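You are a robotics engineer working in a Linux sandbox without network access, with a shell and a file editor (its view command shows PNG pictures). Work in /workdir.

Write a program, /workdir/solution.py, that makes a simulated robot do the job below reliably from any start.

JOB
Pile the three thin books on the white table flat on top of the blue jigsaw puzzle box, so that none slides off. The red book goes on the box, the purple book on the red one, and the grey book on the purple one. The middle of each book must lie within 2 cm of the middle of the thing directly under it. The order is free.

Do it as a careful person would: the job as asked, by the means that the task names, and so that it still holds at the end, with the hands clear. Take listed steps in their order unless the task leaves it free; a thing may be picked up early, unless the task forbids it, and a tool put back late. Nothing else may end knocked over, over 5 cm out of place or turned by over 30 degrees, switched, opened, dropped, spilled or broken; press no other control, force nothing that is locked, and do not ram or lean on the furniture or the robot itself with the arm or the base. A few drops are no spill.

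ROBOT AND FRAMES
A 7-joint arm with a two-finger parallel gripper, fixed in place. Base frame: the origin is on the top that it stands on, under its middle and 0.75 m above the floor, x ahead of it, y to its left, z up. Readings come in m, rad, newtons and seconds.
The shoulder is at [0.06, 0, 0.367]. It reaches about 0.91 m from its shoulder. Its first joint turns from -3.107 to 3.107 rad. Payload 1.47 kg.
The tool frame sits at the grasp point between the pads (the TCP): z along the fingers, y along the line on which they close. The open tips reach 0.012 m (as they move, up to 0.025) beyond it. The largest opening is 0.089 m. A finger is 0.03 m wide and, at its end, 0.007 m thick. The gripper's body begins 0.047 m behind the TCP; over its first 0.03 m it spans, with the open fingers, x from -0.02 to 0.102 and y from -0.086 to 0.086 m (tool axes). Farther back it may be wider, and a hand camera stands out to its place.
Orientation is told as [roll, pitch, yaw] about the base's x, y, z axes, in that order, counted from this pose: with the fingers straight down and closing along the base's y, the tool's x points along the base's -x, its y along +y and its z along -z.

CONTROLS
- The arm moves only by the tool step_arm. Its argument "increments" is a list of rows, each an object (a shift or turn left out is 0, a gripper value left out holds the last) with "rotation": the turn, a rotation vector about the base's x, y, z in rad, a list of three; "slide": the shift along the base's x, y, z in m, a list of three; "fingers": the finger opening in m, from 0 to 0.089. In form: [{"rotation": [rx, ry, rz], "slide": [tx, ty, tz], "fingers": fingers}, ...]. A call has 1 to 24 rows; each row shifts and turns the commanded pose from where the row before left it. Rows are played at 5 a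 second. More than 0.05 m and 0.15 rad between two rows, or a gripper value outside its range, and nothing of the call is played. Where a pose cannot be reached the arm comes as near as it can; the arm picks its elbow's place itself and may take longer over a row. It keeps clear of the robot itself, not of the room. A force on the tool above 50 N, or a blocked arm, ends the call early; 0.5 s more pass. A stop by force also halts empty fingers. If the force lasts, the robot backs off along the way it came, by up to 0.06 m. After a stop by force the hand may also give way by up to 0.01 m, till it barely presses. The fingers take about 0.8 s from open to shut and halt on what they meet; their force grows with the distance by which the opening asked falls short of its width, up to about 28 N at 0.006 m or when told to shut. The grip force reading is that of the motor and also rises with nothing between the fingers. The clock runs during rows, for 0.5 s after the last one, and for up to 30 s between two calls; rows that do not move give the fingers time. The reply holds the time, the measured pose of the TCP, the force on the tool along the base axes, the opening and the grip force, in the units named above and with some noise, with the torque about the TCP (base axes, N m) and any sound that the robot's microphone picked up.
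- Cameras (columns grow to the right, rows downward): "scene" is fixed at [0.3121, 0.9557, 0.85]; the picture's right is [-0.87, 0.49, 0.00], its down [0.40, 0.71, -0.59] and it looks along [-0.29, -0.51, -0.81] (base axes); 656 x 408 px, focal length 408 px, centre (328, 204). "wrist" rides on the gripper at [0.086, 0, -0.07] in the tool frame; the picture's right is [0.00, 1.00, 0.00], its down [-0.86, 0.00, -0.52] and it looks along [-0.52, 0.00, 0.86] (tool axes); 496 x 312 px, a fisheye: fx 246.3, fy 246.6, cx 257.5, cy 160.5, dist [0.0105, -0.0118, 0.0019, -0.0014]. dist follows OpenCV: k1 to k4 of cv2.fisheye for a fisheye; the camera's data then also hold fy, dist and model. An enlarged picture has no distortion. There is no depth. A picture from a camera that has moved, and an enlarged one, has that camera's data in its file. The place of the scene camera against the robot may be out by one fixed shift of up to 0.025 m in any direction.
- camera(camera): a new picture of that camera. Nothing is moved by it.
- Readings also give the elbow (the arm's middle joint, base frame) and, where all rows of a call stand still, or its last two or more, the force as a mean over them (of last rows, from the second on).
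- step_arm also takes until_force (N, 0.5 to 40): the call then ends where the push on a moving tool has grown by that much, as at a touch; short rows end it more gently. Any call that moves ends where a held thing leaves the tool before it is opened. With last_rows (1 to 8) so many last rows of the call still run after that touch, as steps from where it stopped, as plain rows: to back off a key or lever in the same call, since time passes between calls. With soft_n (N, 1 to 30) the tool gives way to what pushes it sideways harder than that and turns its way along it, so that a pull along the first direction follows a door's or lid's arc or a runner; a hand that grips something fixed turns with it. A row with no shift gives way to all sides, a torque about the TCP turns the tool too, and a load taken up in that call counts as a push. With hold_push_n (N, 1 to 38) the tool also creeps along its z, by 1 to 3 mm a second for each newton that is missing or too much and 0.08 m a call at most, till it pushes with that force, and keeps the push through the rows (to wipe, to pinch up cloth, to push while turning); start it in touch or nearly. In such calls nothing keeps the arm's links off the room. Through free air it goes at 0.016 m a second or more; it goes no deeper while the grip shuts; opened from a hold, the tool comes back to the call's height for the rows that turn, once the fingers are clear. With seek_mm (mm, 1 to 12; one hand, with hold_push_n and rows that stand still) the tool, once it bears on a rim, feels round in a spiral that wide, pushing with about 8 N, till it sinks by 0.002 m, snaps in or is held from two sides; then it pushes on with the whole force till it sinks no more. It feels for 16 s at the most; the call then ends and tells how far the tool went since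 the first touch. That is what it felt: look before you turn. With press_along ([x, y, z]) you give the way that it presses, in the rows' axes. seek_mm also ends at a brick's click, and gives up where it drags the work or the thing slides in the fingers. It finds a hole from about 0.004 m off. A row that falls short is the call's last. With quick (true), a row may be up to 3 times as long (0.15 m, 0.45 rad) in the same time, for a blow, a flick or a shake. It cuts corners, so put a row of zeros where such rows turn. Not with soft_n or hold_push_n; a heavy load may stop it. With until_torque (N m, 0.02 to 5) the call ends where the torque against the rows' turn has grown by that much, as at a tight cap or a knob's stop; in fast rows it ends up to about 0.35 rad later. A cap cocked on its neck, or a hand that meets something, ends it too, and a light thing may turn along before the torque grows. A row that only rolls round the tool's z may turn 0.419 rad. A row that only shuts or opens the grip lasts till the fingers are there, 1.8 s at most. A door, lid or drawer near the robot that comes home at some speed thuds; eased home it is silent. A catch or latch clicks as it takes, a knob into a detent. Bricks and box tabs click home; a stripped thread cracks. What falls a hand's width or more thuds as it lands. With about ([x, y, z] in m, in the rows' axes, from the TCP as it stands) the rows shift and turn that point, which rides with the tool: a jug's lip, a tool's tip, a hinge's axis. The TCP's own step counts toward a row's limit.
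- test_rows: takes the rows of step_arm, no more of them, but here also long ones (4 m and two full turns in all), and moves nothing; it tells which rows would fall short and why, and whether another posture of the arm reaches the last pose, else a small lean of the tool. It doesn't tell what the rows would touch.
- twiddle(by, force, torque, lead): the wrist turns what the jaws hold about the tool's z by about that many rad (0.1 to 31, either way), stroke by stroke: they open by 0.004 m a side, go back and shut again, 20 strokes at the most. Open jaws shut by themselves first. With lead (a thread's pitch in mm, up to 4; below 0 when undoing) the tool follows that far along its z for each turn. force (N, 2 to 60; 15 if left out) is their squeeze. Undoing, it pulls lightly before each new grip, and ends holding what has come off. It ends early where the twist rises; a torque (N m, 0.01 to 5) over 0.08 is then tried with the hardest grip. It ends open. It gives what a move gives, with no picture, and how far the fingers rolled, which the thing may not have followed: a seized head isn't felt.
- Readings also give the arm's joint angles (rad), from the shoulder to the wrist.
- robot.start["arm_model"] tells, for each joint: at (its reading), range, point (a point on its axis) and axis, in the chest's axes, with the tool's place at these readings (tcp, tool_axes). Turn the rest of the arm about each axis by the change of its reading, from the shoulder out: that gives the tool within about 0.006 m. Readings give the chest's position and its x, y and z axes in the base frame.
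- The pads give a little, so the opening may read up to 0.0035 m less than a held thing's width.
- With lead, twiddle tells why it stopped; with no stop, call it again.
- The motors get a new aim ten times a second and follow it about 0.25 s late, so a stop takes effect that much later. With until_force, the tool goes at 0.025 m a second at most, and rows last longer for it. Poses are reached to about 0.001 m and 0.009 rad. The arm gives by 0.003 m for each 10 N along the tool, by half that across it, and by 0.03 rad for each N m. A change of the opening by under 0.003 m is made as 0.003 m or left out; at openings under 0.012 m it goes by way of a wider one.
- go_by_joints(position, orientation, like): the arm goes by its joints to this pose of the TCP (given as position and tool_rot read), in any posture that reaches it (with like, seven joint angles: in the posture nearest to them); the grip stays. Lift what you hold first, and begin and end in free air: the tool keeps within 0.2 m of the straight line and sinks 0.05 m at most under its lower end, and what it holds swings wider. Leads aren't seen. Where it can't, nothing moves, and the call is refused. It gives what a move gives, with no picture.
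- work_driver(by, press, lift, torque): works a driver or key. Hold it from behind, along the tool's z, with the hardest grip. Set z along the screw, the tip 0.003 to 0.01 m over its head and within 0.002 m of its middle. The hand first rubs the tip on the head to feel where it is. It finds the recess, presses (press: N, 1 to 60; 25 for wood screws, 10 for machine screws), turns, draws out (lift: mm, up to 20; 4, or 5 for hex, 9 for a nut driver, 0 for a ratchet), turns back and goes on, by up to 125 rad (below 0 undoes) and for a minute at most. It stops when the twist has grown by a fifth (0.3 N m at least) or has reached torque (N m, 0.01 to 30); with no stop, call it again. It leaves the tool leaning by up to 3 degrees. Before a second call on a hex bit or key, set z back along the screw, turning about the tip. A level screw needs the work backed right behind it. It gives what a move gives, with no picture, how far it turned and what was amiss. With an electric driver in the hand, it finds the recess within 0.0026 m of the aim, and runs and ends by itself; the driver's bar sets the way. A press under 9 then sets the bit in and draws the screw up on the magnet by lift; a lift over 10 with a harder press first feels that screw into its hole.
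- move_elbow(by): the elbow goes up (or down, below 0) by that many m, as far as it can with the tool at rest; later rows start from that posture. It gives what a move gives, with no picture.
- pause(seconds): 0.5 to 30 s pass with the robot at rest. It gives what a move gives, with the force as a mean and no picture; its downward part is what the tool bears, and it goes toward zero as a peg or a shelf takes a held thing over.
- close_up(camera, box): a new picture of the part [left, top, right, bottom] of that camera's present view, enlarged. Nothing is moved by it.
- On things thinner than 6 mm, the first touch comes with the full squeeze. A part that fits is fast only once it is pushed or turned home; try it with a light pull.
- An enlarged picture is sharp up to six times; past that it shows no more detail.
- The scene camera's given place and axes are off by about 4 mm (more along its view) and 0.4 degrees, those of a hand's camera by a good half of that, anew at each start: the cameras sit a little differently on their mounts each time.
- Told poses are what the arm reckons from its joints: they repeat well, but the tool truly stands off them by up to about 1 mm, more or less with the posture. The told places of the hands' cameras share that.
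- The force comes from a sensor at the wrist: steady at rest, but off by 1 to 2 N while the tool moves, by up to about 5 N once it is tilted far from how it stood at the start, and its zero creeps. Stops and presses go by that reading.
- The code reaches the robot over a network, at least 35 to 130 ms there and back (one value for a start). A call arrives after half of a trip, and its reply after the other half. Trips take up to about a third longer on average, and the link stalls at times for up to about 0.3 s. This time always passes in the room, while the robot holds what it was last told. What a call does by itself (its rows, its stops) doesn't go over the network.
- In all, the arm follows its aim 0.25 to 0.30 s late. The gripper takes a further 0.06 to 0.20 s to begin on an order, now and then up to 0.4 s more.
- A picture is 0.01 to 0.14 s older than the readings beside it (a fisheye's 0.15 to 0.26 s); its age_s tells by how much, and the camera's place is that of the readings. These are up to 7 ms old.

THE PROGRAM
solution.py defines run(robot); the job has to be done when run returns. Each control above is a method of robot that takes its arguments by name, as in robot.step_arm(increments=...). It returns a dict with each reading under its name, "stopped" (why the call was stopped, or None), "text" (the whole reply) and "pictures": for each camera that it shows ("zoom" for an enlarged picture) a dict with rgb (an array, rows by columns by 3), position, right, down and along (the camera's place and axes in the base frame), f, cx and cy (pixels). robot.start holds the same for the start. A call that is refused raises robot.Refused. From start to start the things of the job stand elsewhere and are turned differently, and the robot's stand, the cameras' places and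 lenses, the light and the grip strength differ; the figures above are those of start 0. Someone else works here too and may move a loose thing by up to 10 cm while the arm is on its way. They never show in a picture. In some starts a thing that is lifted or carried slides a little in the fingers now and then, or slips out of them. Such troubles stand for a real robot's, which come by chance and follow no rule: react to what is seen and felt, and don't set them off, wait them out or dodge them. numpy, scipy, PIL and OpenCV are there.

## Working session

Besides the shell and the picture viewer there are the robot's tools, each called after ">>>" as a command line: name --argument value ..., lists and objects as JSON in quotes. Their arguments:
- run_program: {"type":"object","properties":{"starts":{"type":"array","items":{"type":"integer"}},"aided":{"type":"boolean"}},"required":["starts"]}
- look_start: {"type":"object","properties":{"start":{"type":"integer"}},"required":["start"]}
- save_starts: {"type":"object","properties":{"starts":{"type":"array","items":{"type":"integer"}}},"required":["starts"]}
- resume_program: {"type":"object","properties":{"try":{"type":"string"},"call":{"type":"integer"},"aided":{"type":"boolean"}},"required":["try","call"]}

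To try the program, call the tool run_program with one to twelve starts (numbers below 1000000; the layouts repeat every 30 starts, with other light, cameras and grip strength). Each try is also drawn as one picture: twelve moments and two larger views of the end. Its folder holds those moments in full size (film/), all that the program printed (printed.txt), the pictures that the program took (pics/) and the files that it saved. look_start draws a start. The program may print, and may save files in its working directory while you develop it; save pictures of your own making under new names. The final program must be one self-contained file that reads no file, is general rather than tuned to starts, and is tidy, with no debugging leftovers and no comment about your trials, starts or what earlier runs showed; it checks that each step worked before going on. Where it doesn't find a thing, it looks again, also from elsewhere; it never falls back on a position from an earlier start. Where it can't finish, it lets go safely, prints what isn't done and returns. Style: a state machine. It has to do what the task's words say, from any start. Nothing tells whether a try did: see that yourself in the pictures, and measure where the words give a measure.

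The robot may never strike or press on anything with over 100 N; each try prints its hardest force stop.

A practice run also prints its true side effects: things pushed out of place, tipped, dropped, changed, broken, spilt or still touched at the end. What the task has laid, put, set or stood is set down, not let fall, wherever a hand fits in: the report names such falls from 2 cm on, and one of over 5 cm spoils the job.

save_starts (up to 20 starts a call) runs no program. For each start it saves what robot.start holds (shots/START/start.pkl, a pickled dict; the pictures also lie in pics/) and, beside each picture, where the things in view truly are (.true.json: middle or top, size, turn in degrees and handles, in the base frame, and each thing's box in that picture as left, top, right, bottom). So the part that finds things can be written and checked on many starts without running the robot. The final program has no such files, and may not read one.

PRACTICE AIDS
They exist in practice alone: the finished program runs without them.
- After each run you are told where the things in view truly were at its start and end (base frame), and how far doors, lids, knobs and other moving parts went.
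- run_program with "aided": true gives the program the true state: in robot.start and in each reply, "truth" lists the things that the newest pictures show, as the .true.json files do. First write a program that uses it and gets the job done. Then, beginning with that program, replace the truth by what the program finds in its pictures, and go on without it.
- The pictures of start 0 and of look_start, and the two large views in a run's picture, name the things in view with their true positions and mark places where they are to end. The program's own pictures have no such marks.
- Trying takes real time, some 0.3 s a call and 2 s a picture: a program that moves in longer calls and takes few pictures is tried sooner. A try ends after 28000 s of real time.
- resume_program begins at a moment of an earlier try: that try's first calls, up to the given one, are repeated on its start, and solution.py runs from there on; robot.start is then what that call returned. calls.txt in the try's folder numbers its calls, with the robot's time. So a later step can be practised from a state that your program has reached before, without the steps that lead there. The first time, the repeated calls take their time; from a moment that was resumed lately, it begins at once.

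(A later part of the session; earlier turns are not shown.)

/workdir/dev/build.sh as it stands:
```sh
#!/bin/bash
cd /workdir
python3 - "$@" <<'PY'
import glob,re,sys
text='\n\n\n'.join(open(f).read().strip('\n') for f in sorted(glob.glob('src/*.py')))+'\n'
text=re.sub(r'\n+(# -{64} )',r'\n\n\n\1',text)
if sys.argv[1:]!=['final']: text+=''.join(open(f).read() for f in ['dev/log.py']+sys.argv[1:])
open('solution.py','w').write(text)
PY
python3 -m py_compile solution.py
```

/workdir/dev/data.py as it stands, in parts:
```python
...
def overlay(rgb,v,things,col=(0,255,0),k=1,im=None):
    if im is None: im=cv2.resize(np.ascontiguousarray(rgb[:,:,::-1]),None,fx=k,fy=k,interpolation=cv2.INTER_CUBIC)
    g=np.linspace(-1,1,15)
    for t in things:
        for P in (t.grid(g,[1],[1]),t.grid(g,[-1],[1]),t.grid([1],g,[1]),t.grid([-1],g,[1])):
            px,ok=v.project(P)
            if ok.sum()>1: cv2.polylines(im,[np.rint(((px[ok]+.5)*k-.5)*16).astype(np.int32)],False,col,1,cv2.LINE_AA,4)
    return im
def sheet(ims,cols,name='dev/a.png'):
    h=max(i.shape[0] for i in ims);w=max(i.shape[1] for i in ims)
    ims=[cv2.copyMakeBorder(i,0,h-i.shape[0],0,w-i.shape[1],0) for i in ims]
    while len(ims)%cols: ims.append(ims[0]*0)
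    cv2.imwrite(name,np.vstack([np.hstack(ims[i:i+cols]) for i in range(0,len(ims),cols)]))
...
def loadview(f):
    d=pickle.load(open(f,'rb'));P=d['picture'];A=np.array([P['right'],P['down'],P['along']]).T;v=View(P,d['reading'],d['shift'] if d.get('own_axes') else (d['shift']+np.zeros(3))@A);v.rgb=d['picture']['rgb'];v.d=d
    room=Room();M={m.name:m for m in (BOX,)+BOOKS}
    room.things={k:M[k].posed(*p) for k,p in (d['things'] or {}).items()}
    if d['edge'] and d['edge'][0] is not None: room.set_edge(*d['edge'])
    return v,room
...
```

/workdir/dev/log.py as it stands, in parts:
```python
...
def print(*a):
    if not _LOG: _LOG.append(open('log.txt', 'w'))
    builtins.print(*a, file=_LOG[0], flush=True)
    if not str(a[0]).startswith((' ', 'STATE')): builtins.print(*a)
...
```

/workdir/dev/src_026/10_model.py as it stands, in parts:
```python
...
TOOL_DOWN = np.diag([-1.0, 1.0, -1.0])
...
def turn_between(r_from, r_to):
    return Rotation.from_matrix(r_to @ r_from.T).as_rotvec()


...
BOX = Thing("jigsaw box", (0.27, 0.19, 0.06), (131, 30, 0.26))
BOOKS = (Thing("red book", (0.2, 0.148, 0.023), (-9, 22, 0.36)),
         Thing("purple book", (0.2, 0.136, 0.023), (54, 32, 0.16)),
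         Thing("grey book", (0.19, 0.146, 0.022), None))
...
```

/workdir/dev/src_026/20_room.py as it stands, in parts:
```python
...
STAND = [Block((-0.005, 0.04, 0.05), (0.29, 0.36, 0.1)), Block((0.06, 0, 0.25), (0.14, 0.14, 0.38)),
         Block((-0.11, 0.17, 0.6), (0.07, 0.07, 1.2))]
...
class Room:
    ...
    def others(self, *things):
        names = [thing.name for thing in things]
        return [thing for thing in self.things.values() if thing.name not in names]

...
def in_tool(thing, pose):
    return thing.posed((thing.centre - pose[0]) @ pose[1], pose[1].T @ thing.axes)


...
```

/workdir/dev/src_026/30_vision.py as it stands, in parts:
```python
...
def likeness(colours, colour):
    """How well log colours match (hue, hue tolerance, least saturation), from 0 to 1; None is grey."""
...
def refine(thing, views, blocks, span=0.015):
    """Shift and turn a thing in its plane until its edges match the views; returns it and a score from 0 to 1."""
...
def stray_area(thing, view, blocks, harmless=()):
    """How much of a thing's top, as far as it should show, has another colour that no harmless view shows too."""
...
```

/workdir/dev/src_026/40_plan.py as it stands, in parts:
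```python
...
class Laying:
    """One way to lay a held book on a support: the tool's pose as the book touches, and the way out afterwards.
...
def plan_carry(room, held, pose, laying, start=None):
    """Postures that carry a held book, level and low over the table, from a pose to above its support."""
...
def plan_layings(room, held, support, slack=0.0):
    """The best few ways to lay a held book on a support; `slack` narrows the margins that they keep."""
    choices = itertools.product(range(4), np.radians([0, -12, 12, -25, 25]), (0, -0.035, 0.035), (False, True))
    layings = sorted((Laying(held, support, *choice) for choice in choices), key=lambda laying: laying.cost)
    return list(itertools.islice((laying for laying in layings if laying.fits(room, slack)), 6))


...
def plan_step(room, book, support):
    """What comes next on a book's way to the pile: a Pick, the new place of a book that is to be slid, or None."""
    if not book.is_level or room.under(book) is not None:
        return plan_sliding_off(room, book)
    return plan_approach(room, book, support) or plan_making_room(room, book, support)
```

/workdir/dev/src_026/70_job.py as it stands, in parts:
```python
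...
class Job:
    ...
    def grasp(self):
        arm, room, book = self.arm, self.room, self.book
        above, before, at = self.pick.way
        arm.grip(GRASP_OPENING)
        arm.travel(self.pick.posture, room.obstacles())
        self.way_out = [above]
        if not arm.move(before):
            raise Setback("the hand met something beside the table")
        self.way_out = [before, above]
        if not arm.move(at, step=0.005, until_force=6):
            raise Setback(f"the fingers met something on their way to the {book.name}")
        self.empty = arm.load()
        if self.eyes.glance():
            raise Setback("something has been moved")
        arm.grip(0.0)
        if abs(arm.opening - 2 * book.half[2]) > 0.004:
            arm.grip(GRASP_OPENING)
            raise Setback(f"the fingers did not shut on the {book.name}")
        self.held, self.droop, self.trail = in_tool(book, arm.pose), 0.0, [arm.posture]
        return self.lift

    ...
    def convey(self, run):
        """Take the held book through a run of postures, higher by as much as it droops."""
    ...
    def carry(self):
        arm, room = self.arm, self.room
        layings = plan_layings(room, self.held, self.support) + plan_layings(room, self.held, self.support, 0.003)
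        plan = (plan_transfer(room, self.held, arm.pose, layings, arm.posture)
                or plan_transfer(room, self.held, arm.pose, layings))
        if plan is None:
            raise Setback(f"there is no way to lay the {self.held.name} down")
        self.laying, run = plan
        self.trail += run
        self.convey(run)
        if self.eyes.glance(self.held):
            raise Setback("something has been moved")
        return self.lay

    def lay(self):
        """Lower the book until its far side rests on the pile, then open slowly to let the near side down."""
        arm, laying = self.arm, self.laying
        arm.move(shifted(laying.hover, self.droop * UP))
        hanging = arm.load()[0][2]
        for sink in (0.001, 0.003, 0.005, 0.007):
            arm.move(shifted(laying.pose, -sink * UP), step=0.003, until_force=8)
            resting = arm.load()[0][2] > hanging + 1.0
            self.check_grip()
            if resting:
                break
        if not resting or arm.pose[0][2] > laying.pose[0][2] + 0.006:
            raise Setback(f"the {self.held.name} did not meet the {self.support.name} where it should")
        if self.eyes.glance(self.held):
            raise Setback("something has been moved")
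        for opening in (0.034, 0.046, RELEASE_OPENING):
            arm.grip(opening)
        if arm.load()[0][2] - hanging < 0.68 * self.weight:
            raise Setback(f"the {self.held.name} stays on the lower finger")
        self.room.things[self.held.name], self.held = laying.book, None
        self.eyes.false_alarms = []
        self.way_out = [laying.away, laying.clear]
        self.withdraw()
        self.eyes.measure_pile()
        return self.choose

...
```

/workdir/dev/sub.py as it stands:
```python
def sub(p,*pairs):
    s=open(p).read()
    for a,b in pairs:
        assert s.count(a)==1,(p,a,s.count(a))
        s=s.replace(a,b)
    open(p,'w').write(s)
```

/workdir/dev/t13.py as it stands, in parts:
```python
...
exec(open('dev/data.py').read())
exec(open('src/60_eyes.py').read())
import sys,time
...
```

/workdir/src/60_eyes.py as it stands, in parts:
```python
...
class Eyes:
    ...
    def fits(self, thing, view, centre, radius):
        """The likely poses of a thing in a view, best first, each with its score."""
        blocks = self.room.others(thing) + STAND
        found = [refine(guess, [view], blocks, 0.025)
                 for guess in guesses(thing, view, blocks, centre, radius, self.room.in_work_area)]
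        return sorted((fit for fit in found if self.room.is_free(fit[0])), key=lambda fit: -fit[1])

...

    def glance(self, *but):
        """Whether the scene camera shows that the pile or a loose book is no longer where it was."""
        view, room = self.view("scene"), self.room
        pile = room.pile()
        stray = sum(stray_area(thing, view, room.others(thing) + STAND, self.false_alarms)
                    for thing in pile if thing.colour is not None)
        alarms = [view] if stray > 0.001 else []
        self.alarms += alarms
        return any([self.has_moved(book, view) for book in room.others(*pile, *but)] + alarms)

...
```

```bash
cd /workdir; cat > dev/p6.py <<'E'
exec(open('dev/data.py').read())
v,room=loadview('runs/027_start224/view042.pkl')
book,support=room.things['purple book'],room.things['red book']
def pose(p,r): return np.array(p),Rotation.from_euler('xyz',r).as_matrix()@TOOL_DOWN
pick=plan_step(room,book,support)
at=pose([0.4476, 0.0288, 0.0114],[-1.573, 0.0, -2.949]); up=pose([0.4476, 0.0279, 0.0265],[-1.571, 0.002, -2.951])
print(pick.way[-1][0],at[0],turn_between(pick.way[-1][1],at[1]))
q=np.array([-0.32, 1.28, -0.18, 1.56, 1.06, 1.88, -1.4])
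for name,p,u in(('plan',pick.way[-1],pick.way[-1]),('real',at,up)):
    held=in_tool(book,p)
    for slack in (0,0.003):
        L=plan_layings(room,held,support,slack)
        print(name,slack,[(round(l.cost,2),round(l.margin,3),plan_carry(room,held,u,l) is not None,plan_carry(room,held,u,l,q) is not None) for l in L])
    choices = list(itertools.product(range(4), np.radians([0, -12, 12, -25, 25]), (0, -0.035, 0.035), (False, True)))
    for c in choices:
        l=Laying(held,support,*c)
        if l.fits(room,0.003): print('  ',np.round(c,2),round(l.cost,2),l.fits(room,0),plan_carry(room,held,u,l) is not None)
E
OMP_NUM_THREADS=1 python3 dev/p6.py
```

```text
[0.448 0.028 0.011] [0.448 0.029 0.011] [0.002 0.    0.002]
plan 0 [(np.float64(3.42), np.float64(0.043), True, True)]
plan 0.003 [(np.float64(3.42), np.float64(0.043), True, True)]
   [ 2.   -0.44 -0.04  1.  ] 3.42 True True
real 0 []
real 0.003 []
```

```bash
cd /workdir; python3 - <<'E'
exec(open('dev/sub.py').read())
sub('src/60_eyes.py',
('''    def glance(self, *but):
        """Whether the scene camera shows that the pile or a loose book is no longer where it was."""
        view, room = self.view("scene"), self.room
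        pile = room.pile()
        stray = sum(stray_area(thing, view, room.others(thing) + STAND, self.false_alarms)
''','''    def glance(self, *but):
        """Whether the scene camera shows that the pile or a loose book is no longer where it was.

        The books that are left out, such as one that may have slid in the fingers, count only for what they hide.
        """
        view, room = self.view("scene"), self.room
        pile, covers = room.pile(), [refine(book, [view], STAND, 0.025)[0] for book in but]
        stray = sum(stray_area(thing, view, room.others(thing) + covers + STAND, self.false_alarms)
'''))
sub('src/70_job.py',
('''        self.held, self.droop, self.trail = in_tool(book, arm.pose), 0.0, [arm.posture]''',
 '''        self.held, self.droop, self.trail = in_tool(book, at), 0.0, [arm.posture]'''),
('''        self.convey(run)
        if self.eyes.glance(self.held):''','''        self.convey(run)
        if self.eyes.glance(self.book):'''),
('''where it should")
        if self.eyes.glance(self.held):''','''where it should")
        if self.eyes.glance(self.book):'''))
E
dev/build.sh; grep -n "glance" src/*.py; awk 'length>120' src/*.py
```

```text
src/60_eyes.py:147:    def glance(self, *but):
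src/70_job.py:82:        if self.eyes.glance(self.book):
src/70_job.py:95:        self.eyes.glance()
src/70_job.py:138:        if self.eyes.glance() or (not room.riders(book) and self.eyes.has_moved(book, self.eyes.view("wrist"))):
src/70_job.py:169:        if self.eyes.glance():
src/70_job.py:223:        if self.eyes.glance(self.book):
src/70_job.py:240:        if self.eyes.glance(self.book):
```

>>> run_program --starts '[231,232,233,234,235,236,237,238,239,240,243,244]'

```text
start 231: the program ran to its end; ended at 373 s after 250 calls; force stops 0; side effects: none; picture: runs/028_start231/film.png
truly, at the start (base frame, m): book mountain roads middle [0.467, 0.24, 0.012], turned 135.0 degrees; box of jigsaw puzzle middle [0.163, 0.349, 0.03], turned 50.0 degrees; book garden stories middle [0.29, 0.064, 0.012], turned 135.0 degrees; book desert cooking middle [0.647, 0.421, 0.011], turned 135.0 degrees
truly, at the end (base frame, m): book mountain roads middle [0.166, 0.35, 0.071], turned -47.0 degrees; box of jigsaw puzzle middle [0.162, 0.35, 0.03], turned 50.0 degrees; book garden stories middle [0.162, 0.352, 0.094], turned -117.0 degrees; book desert cooking middle [0.164, 0.354, 0.117], turned -118.0 degrees
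slide: something has been moved
Done: the three books are piled on the box.

start 232: the program ran to its end; ended at 333 s after 235 calls; force stops 0; side effects: none; picture: runs/028_start232/film.png
truly, at the start (base frame, m): book mountain roads middle [0.502, 0.205, 0.012], turned 135.0 degrees; box of jigsaw puzzle middle [0.396, 0.62, 0.03], turned -38.0 degrees; book garden stories middle [0.325, 0.028, 0.012], turned 135.0 degrees; book desert cooking middle [0.682, 0.386, 0.011], turned 135.0 degrees
truly, at the end (base frame, m): book mountain roads middle [0.397, 0.621, 0.071], turned -114.0 degrees; box of jigsaw puzzle middle [0.396, 0.62, 0.03], turned -38.0 degrees; book garden stories middle [0.397, 0.623, 0.094], turned -98.0 degrees; book desert cooking middle [0.397, 0.623, 0.117], turned -98.0 degrees; lid middle [0.092, 0.757, 0.159], turned 45.0 degrees; paint can middle [0.092, 0.757, 0.079], turned 45.0 degrees; hand vacuum power button middle [0.444, 0.972, 0.152], slid to -0.0 (shut 0.0, open 0.002)
truly, parts that move: hand vacuum power button slides from 0 (shut) to 2 (open) mm: -0 at the start, -0 to -0 on the way, -0 at the end
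Done: the three books are piled on the box.

start 233: the program ran to its end; ended at 412 s after 248 calls; force stops 0; side effects: none; picture: runs/028_start233/film.png
truly, at the start (base frame, m): book mountain roads middle [0.467, 0.241, 0.012], turned 135.0 degrees; box of jigsaw puzzle middle [0.472, 0.663, 0.03], turned 157.0 degrees; book garden stories middle [0.29, 0.064, 0.012], turned 135.0 degrees; book desert cooking middle [0.647, 0.421, 0.011], turned 135.0 degrees
truly, at the end (base frame, m): book mountain roads middle [0.476, 0.663, 0.071], turned -150.0 degrees; box of jigsaw puzzle middle [0.472, 0.664, 0.03], turned 157.0 degrees; book garden stories middle [0.478, 0.664, 0.094], turned 165.0 degrees; book desert cooking middle [0.484, 0.665, 0.117], turned 165.0 degrees; hand vacuum power button middle [0.408, 1.007, 0.152], slid to -0.0 (shut 0.0, open 0.002)
truly, parts that move: hand vacuum power button slides from 0 (shut) to 2 (open) mm: -0 at the start, -0 to -0 on the way, -0 at the end
Done: the three books are piled on the box.

start 234: the program ran to its end; ended at 361 s after 249 calls; force stops 0; side effects: none; picture: runs/028_start234/film.png
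truly, at the start (base frame, m): book mountain roads middle [0.502, 0.205, 0.012], turned 135.0 degrees; box of jigsaw puzzle middle [0.324, 0.322, 0.03], turned -131.0 degrees; book garden stories middle [0.325, 0.028, 0.012], turned 135.0 degrees; book desert cooking middle [0.682, 0.385, 0.011], turned 135.0 degrees
truly, at the end (base frame, m): book mountain roads middle [0.329, 0.323, 0.071], turned 107.0 degrees; box of jigsaw puzzle middle [0.324, 0.323, 0.03], turned -131.0 degrees; book garden stories middle [0.33, 0.322, 0.094], turned -155.0 degrees; book desert cooking middle [0.328, 0.318, 0.117], turned -155.0 degrees
grasp: something has been moved
Done: the three books are piled on the box.

start 235: the program ran to its end; ended at 478 s after 297 calls; force stops 0; side effects: none; picture: runs/028_start235/film.png
truly, at the start (base frame, m): book mountain roads middle [0.502, 0.205, 0.012], turned 135.0 degrees; box of jigsaw puzzle middle [0.263, 0.376, 0.03], turned 67.0 degrees; book garden stories middle [0.325, 0.028, 0.012], turned 135.0 degrees; book desert cooking middle [0.682, 0.386, 0.011], turned 135.0 degrees
truly, at the end (base frame, m): book mountain roads middle [0.264, 0.377, 0.071], turned -31.0 degrees; box of jigsaw puzzle middle [0.263, 0.376, 0.03], turned 67.0 degrees; book garden stories middle [0.259, 0.379, 0.094], turned -83.0 degrees; book desert cooking middle [0.256, 0.385, 0.117], turned -83.0 degrees; lid middle [0.092, 0.757, 0.159], turned 45.0 degrees
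centre: the fingertips can't slide the purple book
centre: the fingertips can't slide the purple book
centre: the fingertips can't slide the purple book
centre: the fingertips can't slide the purple book
centre: the fingertips can't slide the purple book
centre: the fingertips can't slide the purple book
centre: the fingertips can't slide the purple book
centre: the fingertips can't slide the purple book
centre: the fingertips can't slide the purple book
centre: the fingertips can't slide the purple book
centre: the fingertips can't slide the purple book
centre: the fingertips can't slide the purple book
centre: the fingertips can't slide the purple book
centre: the fingertips can't slide the purple book
centre: the fingertips can't slide the purple book
Not done: the pile has not been checked.

start 236: the program ran to its end; ended at 312 s after 222 calls; force stops 0; side effects: none; picture: runs/028_start236/film.png
truly, at the start (base frame, m): book mountain roads middle [0.467, 0.17, 0.012], turned 135.0 degrees; box of jigsaw puzzle middle [0.31, 0.386, 0.03], turned -80.0 degrees; book garden stories middle [0.29, -0.007, 0.012], turned 135.0 degrees; book desert cooking middle [0.647, 0.35, 0.011], turned 135.0 degrees
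truly, at the end (base frame, m): book mountain roads middle [0.308, 0.387, 0.071], turned 15.0 degrees; box of jigsaw puzzle middle [0.309, 0.386, 0.03], turned -80.0 degrees; book garden stories middle [0.303, 0.385, 0.094], turned -48.0 degrees; book desert cooking middle [0.296, 0.381, 0.117], turned -48.0 degrees
Done: the three books are piled on the box.

start 237: the program ran to its end; ended at 365 s after 255 calls; force stops 0; side effects: none; picture: runs/028_start237/film.png
truly, at the start (base frame, m): book mountain roads middle [0.502, 0.205, 0.012], turned 135.0 degrees; box of jigsaw puzzle middle [0.327, 0.589, 0.03], turned 102.0 degrees; book garden stories middle [0.325, 0.028, 0.012], turned 135.0 degrees; book desert cooking middle [0.682, 0.386, 0.011], turned 135.0 degrees
truly, at the end (base frame, m): book mountain roads middle [0.327, 0.591, 0.071], turned 170.0 degrees; box of jigsaw puzzle middle [0.327, 0.59, 0.03], turned 102.0 degrees; book garden stories middle [0.326, 0.589, 0.094], turned 173.0 degrees; book desert cooking middle [0.324, 0.588, 0.117], turned 174.0 degrees; lid middle [0.092, 0.757, 0.159], turned 45.0 degrees; paint can middle [0.092, 0.757, 0.079], turned 45.0 degrees
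truly, parts that move: hand vacuum power button slides from 0 (shut) to 2 (open) mm: -0 at the start, -0 to -0 on the way, -0 at the end
slide: something has been moved
Done: the three books are piled on the box.

start 238: the program ran to its end; ended at 338 s after 249 calls; force stops 0; side effects: none; picture: runs/028_start238/film.png
truly, at the start (base frame, m): book mountain roads middle [0.502, 0.205, 0.012], turned 135.0 degrees; box of jigsaw puzzle middle [0.325, 0.642, 0.03], turned -115.0 degrees; book garden stories middle [0.325, 0.028, 0.012], turned 135.0 degrees; book desert cooking middle [0.682, 0.386, 0.011], turned 135.0 degrees
truly, at the end (base frame, m): book mountain roads middle [0.329, 0.643, 0.071], turned -30.0 degrees; box of jigsaw puzzle middle [0.325, 0.642, 0.03], turned -115.0 degrees; book garden stories middle [0.323, 0.645, 0.094], turned -87.0 degrees; book desert cooking middle [0.326, 0.646, 0.117], turned -87.0 degrees; lid middle [0.092, 0.757, 0.159], turned 45.0 degrees; paint can middle [0.092, 0.757, 0.079], turned 45.0 degrees; hand vacuum power button middle [0.444, 0.972, 0.152], slid to -0.0 (shut 0.0, open 0.002)
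truly, parts that move: hand vacuum power button slides from 0 (shut) to 2 (open) mm: -0 at the start, -0 to -0 on the way, -0 at the end
slide: something has been moved
Done: the three books are piled on the box.

start 239: the program ran to its end; ended at 339 s after 228 calls; force stops 0; side effects: none; picture: runs/028_start239/film.png
truly, at the start (base frame, m): book mountain roads middle [0.502, 0.205, 0.012], turned 135.0 degrees; box of jigsaw puzzle middle [0.295, 0.467, 0.03], turned 13.0 degrees; book garden stories middle [0.325, 0.028, 0.012], turned 135.0 degrees; book desert cooking middle [0.682, 0.386, 0.011], turned 135.0 degrees; lid middle [0.092, 0.757, 0.159], turned 45.0 degrees
truly, at the end (base frame, m): book mountain roads middle [0.298, 0.465, 0.071], turned -72.0 degrees; box of jigsaw puzzle middle [0.296, 0.467, 0.03], turned 13.0 degrees; book garden stories middle [0.297, 0.47, 0.094], turned -128.0 degrees; book desert cooking middle [0.293, 0.472, 0.117], turned -129.0 degrees; lid middle [0.092, 0.757, 0.159], turned 45.0 degrees
Done: the three books are piled on the box.

start 240: the program ran to its end; ended at 418 s after 255 calls; force stops 0; side effects: none; picture: runs/028_start240/film.png
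truly, at the start (base frame, m): book mountain roads middle [0.26, 0.45, 0.012], turned 180.0 degrees; box of jigsaw puzzle middle [-0.018, 0.686, 0.03], turned -172.0 degrees; book garden stories middle [0.26, 0.2, 0.012], turned 180.0 degrees; book desert cooking middle [0.26, 0.705, 0.011], turned 180.0 degrees
truly, at the end (base frame, m): book mountain roads middle [-0.015, 0.686, 0.071], turned -107.0 degrees; box of jigsaw puzzle middle [-0.019, 0.687, 0.03], turned -172.0 degrees; book garden stories middle [-0.016, 0.686, 0.094], turned -101.0 degrees; book desert cooking middle [-0.016, 0.687, 0.117], turned -101.0 degrees
truly, parts that move: hand vacuum power button slides from 0 (shut) to 2 (open) mm: -0 at the start, -0 to -0 on the way, -0 at the end
slide: something has been moved
Done: the three books are piled on the box.

start 243: the program ran to its end; ended at 392 s after 260 calls; force stops 0; side effects: none; picture: runs/028_start243/film.png
truly, at the start (base frame, m): book mountain roads middle [0.502, 0.205, 0.012], turned 135.0 degrees; box of jigsaw puzzle middle [0.392, 0.445, 0.03], turned -24.0 degrees; book garden stories middle [0.325, 0.028, 0.012], turned 135.0 degrees; book desert cooking middle [0.682, 0.386, 0.011], turned 135.0 degrees; lid middle [0.092, 0.757, 0.159], turned 45.0 degrees
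truly, at the end (base frame, m): book mountain roads middle [0.392, 0.449, 0.071], turned -171.0 degrees; box of jigsaw puzzle middle [0.392, 0.445, 0.03], turned -24.0 degrees; book garden stories middle [0.392, 0.447, 0.094], turned 176.0 degrees; book desert cooking middle [0.396, 0.445, 0.117], turned 176.0 degrees
grasp: something has been moved
Done: the three books are piled on the box.

start 244: the program ran to its end; ended at 394 s after 258 calls; force stops 0; side effects: none; picture: runs/028_start244/film.png
truly, at the start (base frame, m): book mountain roads middle [0.55, 0.16, 0.012], turned -90.0 degrees; box of jigsaw puzzle middle [0.553, -0.26, 0.03], turned -124.0 degrees; book garden stories middle [0.8, 0.16, 0.012], turned -90.0 degrees; book desert cooking middle [0.295, 0.16, 0.011], turned -90.0 degrees
truly, at the end (base frame, m): book mountain roads middle [0.56, -0.263, 0.071], turned 161.0 degrees; box of jigsaw puzzle middle [0.553, -0.26, 0.03], turned -124.0 degrees; book garden stories middle [0.562, -0.263, 0.094], turned 174.0 degrees; book desert cooking middle [0.564, -0.262, 0.117], turned 173.0 degrees; lid middle [0.45, -0.52, 0.159], turned 180.0 degrees; paint can middle [0.45, -0.52, 0.079], turned 180.0 degrees; white sample tile middle [0.65, -0.53, 0.02], turned 87.0 degrees; white sample tile middle [0.65, -0.53, 0.012], turned 88.0 degrees; white sample tile middle [0.65, -0.53, 0.004], turned 93.0 degrees
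Done: the three books are piled on the box.
```

```bash
cd /workdir; f=runs/028_start235/log.txt; n=$(grep -n "^centre: the" $f | head -1 | cut -d: -f1); grep "END" $f | cut -c1-170 | sed -n 8,34p;  sed -n "$((n-40)),$((n+40))p" $f | grep "picture\|refine\|STATE"| cut -c1-150
```

```text
  END carry cpu 0.5 red[0.319 0.352 0.103] 67 pur[0.327 0.028 0.012] 45 jig[0.263 0.376 0.03 ] 67 gre[0.685 0.385 0.011] 45
  END lay cpu 0.6 red[0.32  0.352 0.072] 66 pur[0.327 0.028 0.012] 45 jig[0.257 0.382 0.03 ] 67 gre[0.685 0.385 0.011] 45
  END centre cpu 0.5 red[0.264 0.385 0.072] 61 pur[0.327 0.028 0.012] 45 jig[0.26  0.379 0.03 ] 67 gre[0.685 0.385 0.011] 45
  END centre cpu 0.5 red[0.264 0.384 0.072] 62 pur[0.327 0.028 0.012] 45 jig[0.263 0.376 0.03 ] 69 gre[0.685 0.385 0.011] 45
  END centre cpu 0.6 red[0.264 0.378 0.072] 61 pur[0.327 0.028 0.012] 45 jig[0.257 0.376 0.03 ] 67 gre[0.685 0.385 0.011] 45
  END locate cpu 0.2 red[0.264 0.378 0.072] 61 pur[0.326 0.028 0.012] 45 jig[0.257 0.376 0.03 ] 67 gre[0.685 0.385 0.011] 45
  END plan cpu 0.3 red[0.264 0.378 0.072] 61 pur[0.326 0.028 0.012] 45 jig[0.257 0.376 0.03 ] 67 gre[0.685 0.385 0.011] 45
  END slide cpu 0.4 red[0.264 0.378 0.072] 61 pur[ 0.327 -0.004  0.012] 47 jig[0.257 0.376 0.03 ] 67 gre[0.685 0.385 0.011] 45
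  END plan cpu 0.3 red[0.264 0.378 0.072] 61 pur[ 0.327 -0.004  0.012] 47 jig[0.257 0.376 0.03 ] 67 gre[0.685 0.385 0.011] 45
  END grasp cpu 0.1 red[0.264 0.378 0.072] 61 pur[ 0.327 -0.004  0.012] 47 jig[0.257 0.376 0.03 ] 67 gre[0.685 0.385 0.011] 45
  END lift cpu 0.0 red[0.264 0.378 0.072] 61 pur[ 0.327 -0.004  0.026] 47 jig[0.257 0.376 0.03 ] 67 gre[0.685 0.385 0.011] 45
  END carry cpu 0.4 red[0.264 0.378 0.072] 61 pur[0.304 0.356 0.125] 61 jig[0.257 0.376 0.03 ] 67 gre[0.685 0.385 0.011] 45
  END lay cpu 0.5 red[0.258 0.378 0.072] 61 pur[0.306 0.357 0.094] 60 jig[0.257 0.376 0.03 ] 67 gre[0.685 0.385 0.011] 45
  END centre cpu 0.5 red[0.258 0.378 0.072] 61 pur[0.26  0.379 0.094] 54 jig[0.257 0.376 0.03 ] 67 gre[0.685 0.385 0.011] 45
  END locate cpu 0.2 red[0.258 0.378 0.072] 61 pur[0.26  0.379 0.094] 54 jig[0.257 0.376 0.03 ] 67 gre[0.686 0.385 0.011] 45
  END plan cpu 0.4 red[0.258 0.378 0.072] 61 pur[0.26  0.379 0.094] 54 jig[0.257 0.376 0.03 ] 67 gre[0.686 0.385 0.011] 45
  END slide cpu 0.4 red[0.258 0.378 0.072] 61 pur[0.26  0.379 0.094] 54 jig[0.257 0.376 0.03 ] 67 gre[0.574 0.238 0.011] 45
  END plan cpu 0.2 red[0.258 0.378 0.072] 61 pur[0.26  0.379 0.094] 54 jig[0.257 0.376 0.03 ] 67 gre[0.574 0.238 0.011] 45
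  END grasp cpu 0.1 red[0.258 0.378 0.072] 61 pur[0.26  0.379 0.094] 54 jig[0.257 0.376 0.03 ] 67 gre[0.574 0.238 0.011] 45
  END lift cpu 0.0 red[0.258 0.378 0.072] 61 pur[0.26  0.379 0.094] 54 jig[0.257 0.376 0.03 ] 67 gre[0.574 0.239 0.025] 45
  END carry cpu 0.3 red[0.258 0.378 0.072] 61 pur[0.26  0.379 0.094] 54 jig[0.257 0.376 0.03 ] 67 gre[0.289 0.358 0.148] 54
  END lay cpu 0.5 red[0.258 0.378 0.072] 61 pur[0.257 0.385 0.094] 54 jig[0.26  0.382 0.03 ] 67 gre[0.289 0.357 0.117] 53
  END centre cpu 0.8 red[0.267 0.369 0.072] 61 pur[0.257 0.385 0.094] 54 jig[0.263 0.376 0.03 ] 69 gre[0.259 0.386 0.117] 46
  END centre cpu 0.0 red[0.267 0.369 0.072] 61 pur[0.257 0.385 0.094] 54 jig[0.263 0.376 0.03 ] 69 gre[0.259 0.386 0.117] 46
  END recover cpu 0.0 red[0.267 0.369 0.072] 61 pur[0.257 0.385 0.094] 54 jig[0.263 0.376 0.03 ] 69 gre[0.259 0.386 0.117] 46
  END review cpu 5.8 red[0.267 0.369 0.072] 61 pur[0.257 0.385 0.094] 54 jig[0.263 0.376 0.03 ] 69 gre[0.255 0.383 0.117] 45
  END centre cpu 0.0 red[0.267 0.369 0.072] 61 pur[0.257 0.385 0.094] 54 jig[0.263 0.376 0.03 ] 69 gre[0.255 0.383 0.117] 45
      picture 55 wrist []
        refine gre span 0.025 -> [0.289 0.357 0.117] 53.0 score 0.82 moved 1
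        refine pur span 0.006 -> [0.261 0.385 0.094] 54.3 score 0.05 moved 4
        refine red span 0.006 -> [0.258 0.378 0.072] 60.8 score 0.00 moved 0
        refine jig span 0.006 -> [0.263 0.378 0.03 ] 66.9 score 0.13 moved 4
STATE centre 2
      picture 56 scene []
      picture 57 wrist []
        refine gre span 0.006 -> [0.295 0.353 0.117] 53.3 score 0.69 moved 7
        refine gre span 0.025 -> [0.295 0.354 0.117] 53.2 score 0.66 moved 7
        refine gre span 0.025 -> [0.329 0.407 0.117] 52.0 score 0.00 moved 0
        refine gre span 0.025 -> [0.378 0.364 0.117] 44.8 score 0.00 moved 18
        refine gre span 0.025 -> [0.276 0.256 0.117] 102.6 score 0.00 moved 28
        refine gre span 0.025 -> [0.389 0.366 0.117] 9.0 score 0.00 moved 16
      picture 58 wrist []
        refine gre span 0.025 -> [0.259 0.386 0.117] 45.7 score 0.72 moved 2
        refine pur span 0.006 -> [0.257 0.385 0.094] 53.7 score 0.00 moved 0
        refine red span 0.006 -> [0.269 0.375 0.072] 60.1 score 0.01 moved 6
        refine jig span 0.006 -> [0.264 0.376 0.03 ] 67.4 score 0.19 moved 1
STATE centre 1
STATE recover 1
STATE review 1
      picture 59 scene []
      picture 60 wrist []
        refine gre span 0.025 -> [0.255 0.382 0.117] 45.4 score 0.59 moved 5
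        refine gre span 0.025 -> [0.255 0.383 0.117] 45.1 score 0.59 moved 5
        refine gre span 0.025 -> [0.288 0.39  0.117] -45.6 score 0.48 moved 4
        refine gre span 0.025 -> [0.224 0.38  0.117] 135.6 score 0.43 moved 7
        refine gre span 0.025 -> [0.142 0.442 0.117] 81.0 score 0.15 moved 11
        refine gre span 0.025 -> [0.202 0.34  0.117] 113.9 score 0.20 moved 3
        refine gre span 0.025 -> [0.289 0.39  0.117] 134.6 score 0.49 moved 37
        refine gre span 0.015 -> [0.289 0.39  0.117] 134.4 score 0.49 moved 0
        refine gre span 0.006 -> [0.289 0.39  0.117] 134.4 score 0.50 moved 0
        refine gre span 0.025 -> [0.289 0.39  0.117] 134.6 score 0.49 moved 37
        refine gre span 0.015 -> [0.289 0.39  0.117] 134.4 score 0.49 moved 0
        refine gre span 0.006 -> [0.289 0.39  0.117] 134.4 score 0.50 moved 0
        refine gre span 0.025 -> [0.218 0.367 0.117] -30.7 score 0.35 moved 21
        refine gre span 0.015 -> [0.218 0.367 0.117] -30.5 score 0.34 moved 0
        refine gre span 0.006 -> [0.218 0.367 0.117] -30.4 score 0.34 moved 0
        refine gre span 0.025 -> [0.218 0.367 0.117] -30.7 score 0.35 moved 21
        refine gre span 0.015 -> [0.218 0.367 0.117] -30.5 score 0.34 moved 0
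        refine gre span 0.006 -> [0.218 0.367 0.117] -30.4 score 0.34 moved 0
        refine gre span 0.025 -> [0.281 0.41  0.117] 44.1 score 0.00 moved 27
        refine gre span 0.015 -> [0.288 0.416 0.117] 44.2 score 0.00 moved 8
        refine gre span 0.006 -> [0.288 0.416 0.117] 44.2 score 0.00 moved 0
        refine gre span 0.025 -> [0.281 0.41  0.117] 44.1 score 0.00 moved 27
        refine gre span 0.015 -> [0.288 0.416 0.117] 44.2 score 0.00 moved 8
        refine gre span 0.006 -> [0.288 0.416 0.117] 44.2 score 0.00 moved 0
        refine gre span 0.025 -> [0.289 0.39  0.117] -45.4 score 0.50 moved 36
        refine gre span 0.015 -> [0.289 0.39  0.117] -45.6 score 0.49 moved 0
        refine gre span 0.006 -> [0.289 0.39  0.117] -45.5 score 0.51 moved 0
        refine gre span 0.025 -> [0.289 0.39  0.117] -45.4 score 0.50 moved 36
        refine gre span 0.015 -> [0.289 0.39  0.117] -45.6 score 0.49 moved 0
        refine gre span 0.006 -> [0.289 0.39  0.117] -45.5 score 0.51 moved 0
        refine gre span 0.025 -> [0.253 0.352 0.117] -44.8 score 0.45 moved 34
        refine gre span 0.015 -> [0.253 0.353 0.117] -45.2 score 0.42 moved 1
        refine gre span 0.006 -> [0.253 0.353 0.117] -45.2 score 0.42 moved 0
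```

```bash
cd /workdir; grep "picture\|STATE\|refine jig" runs/028_start235/log.txt | sed -n 1,75p | tr -s ' ' | cut -c1-90 | paste -sd'|' | cut -c1-3000; cat > dev/t18.py <<'E'
exec(open('dev/data.py').read())
import sys
ims=[]
for n in map(int,sys.argv[2:]):
    v,room=loadview(f'runs/{sys.argv[1]}/view{n:03d}.pkl')
    im=overlay(v.rgb,v,[],k=1.3)
    ims+= [im]
sheet(ims,2)
E
OMP_NUM_THREADS=1 python3 dev/t18.py 028_start235 22 25 28 41 55 58
```

```text
STATE survey 0| picture 1 scene []| picture 2 wrist []| picture 3 wrist []| picture 4 wrist []| picture 5 wrist []| picture 6 scene []| picture 7 wrist []| picture 8 scene []| refine jig span 0.025 -> [0.256 0.378 0.03 ] 67.3 score 0.92 moved 3| refine jig span 0.025 -> [0.288 0.364 0.03 ] 67.8 score 0.57 moved 4| refine jig span 0.025 -> [0.196 0.332 0.03 ] -11.6 score 0.17 moved 22| refine jig span 0.025 -> [0.237 0.431 0.03 ] -22.6 score 0.39 moved 2| picture 9 wrist []| refine jig span 0.025 -> [0.263 0.376 0.03 ] 67.2 score 0.95 moved 8| picture 10 scene []| picture 11 wrist []| picture 12 scene []| refine jig span 0.035 -> [0.255 0.378 0.03 ] 67.4 score 0.92 moved 8| picture 13 scene []| refine jig span 0.008 -> [0.264 0.375 0.03 ] 67.2 score 0.93 moved 1|STATE locate 0| picture 14 wrist []|STATE plan 0| picture 15 scene []|STATE slide 0| picture 16 scene []| picture 17 wrist []| picture 18 wrist []|STATE plan 0| picture 19 scene []|STATE grasp 0| picture 20 scene []|STATE lift 0|STATE carry 0| picture 21 scene []|STATE lay 0| picture 22 scene []| picture 23 wrist []| refine jig span 0.006 -> [0.261 0.378 0.03 ] 66.3 score 0.55 moved 5|STATE centre 0| picture 24 scene []| picture 25 wrist []| picture 26 wrist []| refine jig span 0.006 -> [0.264 0.376 0.03 ] 66.6 score 0.33 moved 4|STATE centre 0| picture 27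 scene []| picture 28 wrist []| picture 29 wrist []| refine jig span 0.006 -> [0.264 0.376 0.03 ] 67.4 score 0.33 moved 1|STATE centre 0| picture 30 scene []| picture 31 wrist []| picture 32 wrist []| refine jig span 0.006 -> [0.263 0.376 0.03 ] 67.2 score 0.27 moved 6|STATE locate 1| picture 33 wrist []|STATE plan 1| picture 34 scene []|STATE slide 1| picture 35 scene []| picture 36 wrist []| picture 37 wrist []|STATE plan 1| picture 38 scene []|STATE grasp 1| picture 39 scene []|STATE lift 1|STATE carry 1| picture 40 scene []|STATE lay 1| picture 41 scene []| picture 42 wrist []| refine jig span 0.006 -> [0.262 0.377 0.03 ] 68.1 score 0.06 moved 5|STATE centre 1
```

View /workdir/dev/a.png

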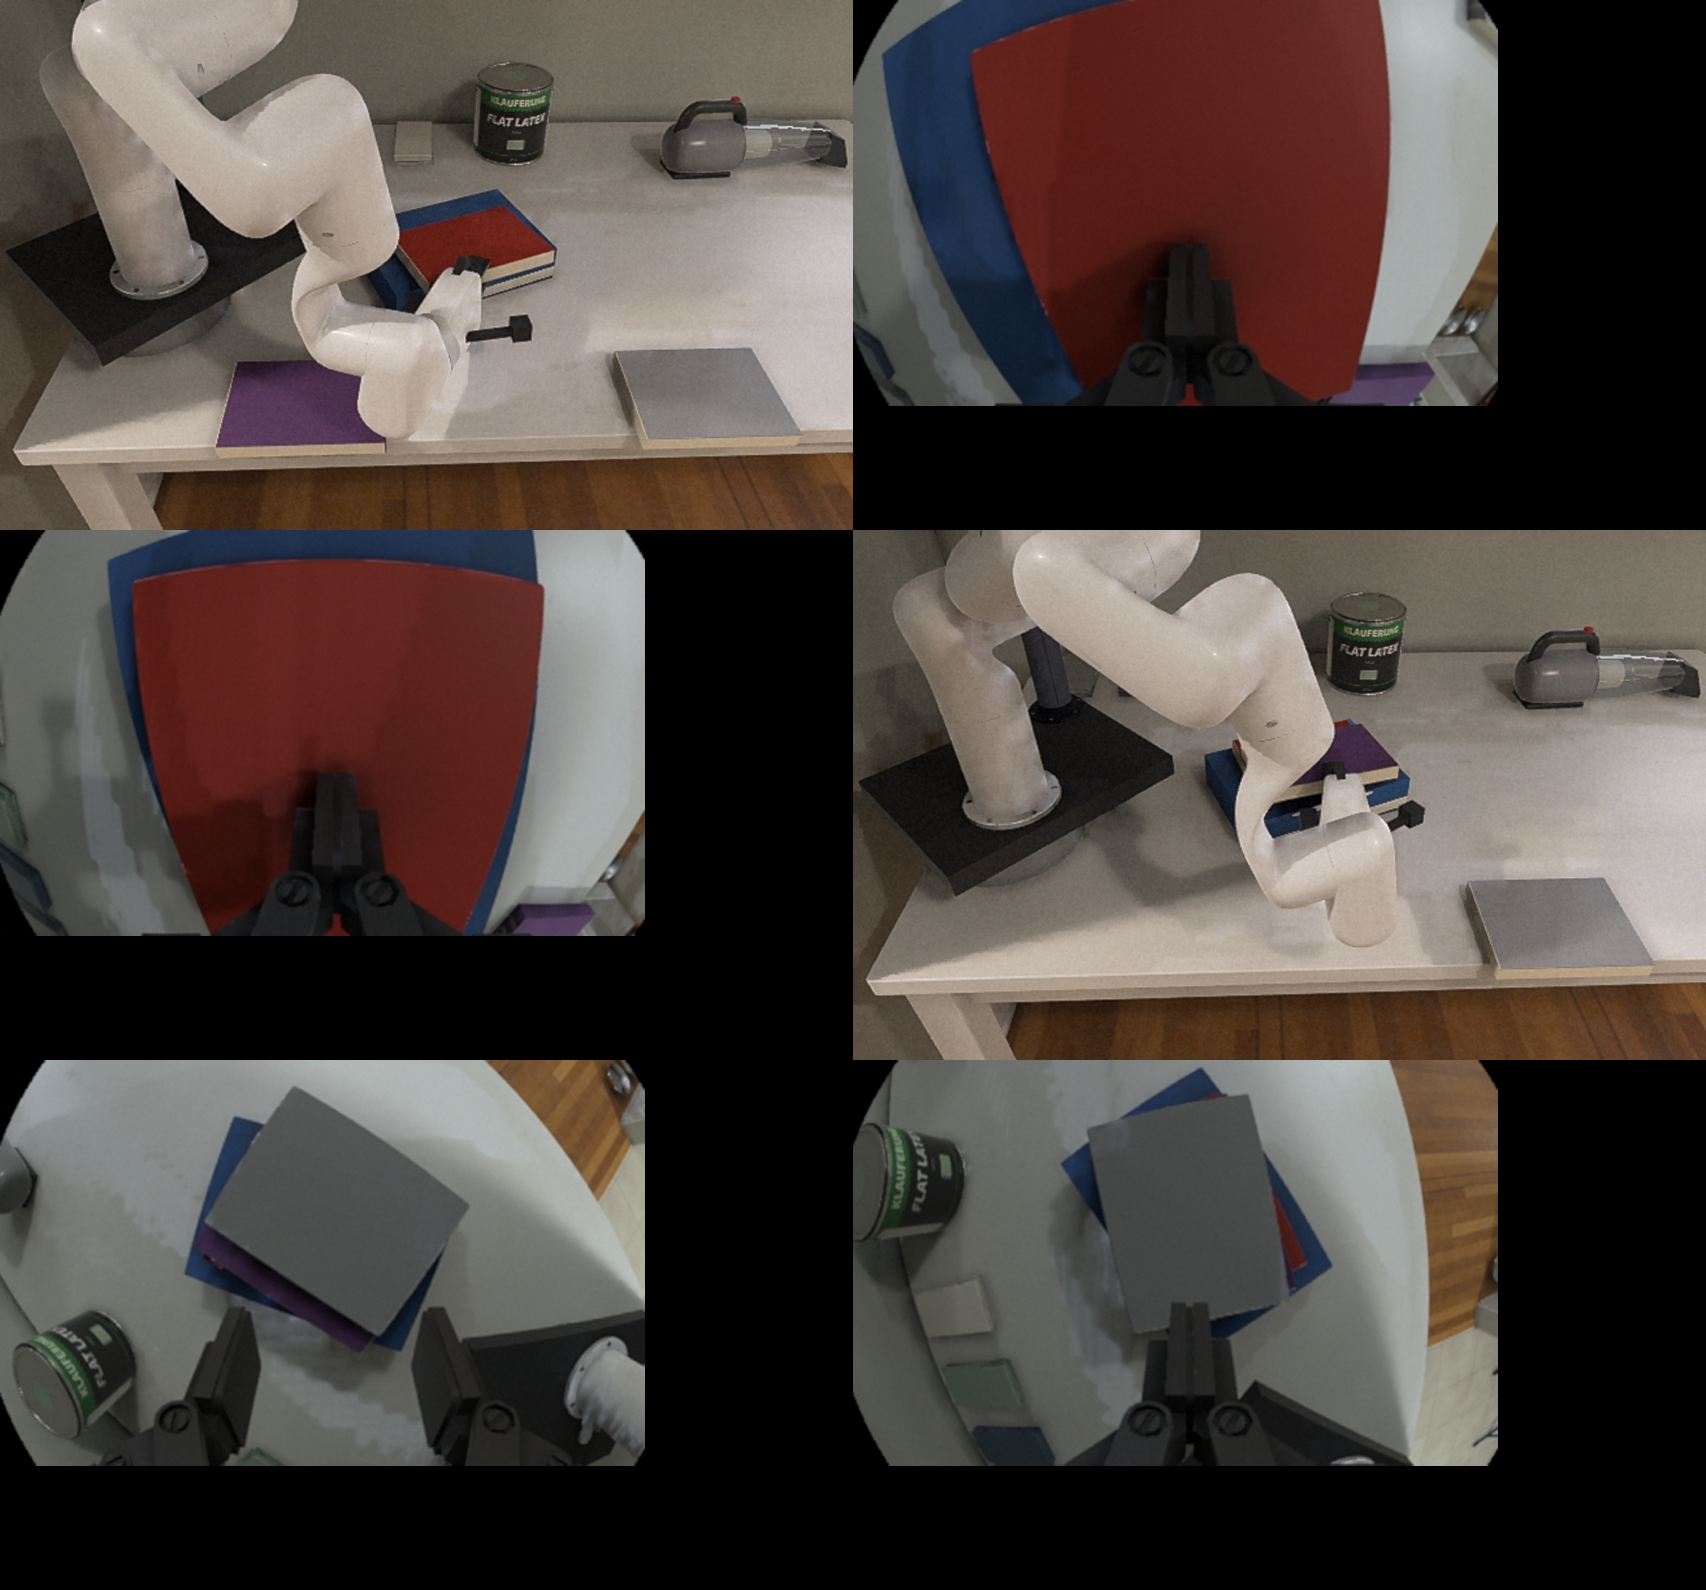

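```bash
cd /workdir; cat > dev/t20.py <<'E'
exec(open('dev/data.py').read())
import sys
ims=[]
for n in map(int,sys.argv[2:]):
    v,room=loadview(f'runs/{sys.argv[1]}/view{n:03d}.pkl')
    raw=np.log(cv2.GaussianBlur(np.asarray(v.rgb, np.float32), (0, 0), 0.6) + 6)
    print(n,'cast',(raw-v.image)[0,0])
    L=np.dstack([likeness(v.image,BOX.colour),likeness(v.image,BOOKS[1].colour),likeness(v.image,BOOKS[0].colour)])
    im=overlay(v.rgb,v,[],k=1.3)
    ims+= [im,cv2.resize(np.uint8(L*255),None,fx=1.3,fy=1.3)]
    c=v.image; r,b=c[...,0]-c[...,1],c[...,2]-c[...,1]
    m=(b>0.15)&(r<-0.15)
    print(' blue hue',np.percentile(np.degrees(np.arctan2(b,r))[m],[5,25,50,75,95]),'sat',np.percentile(np.hypot(r,b)[m],[5,50,95]))
sheet(ims,2)
E
OMP_NUM_THREADS=1 python3 dev/t20.py 028_start235 9 26 58
```

```text
9 cast [-0.02  0.   -0.04]
 blue hue [128.084 130.111 131.226 132.285 133.785] sat [0.487 0.565 0.612]
26 cast [-0.024  0.    -0.016]
 blue hue [121.135 127.872 130.712 132.975 135.177] sat [0.345 0.523 0.585]
58 cast [-0.022  0.    -0.038]
 blue hue [122.269 126.487 128.961 131.73  137.611] sat [0.232 0.496 0.604]
```

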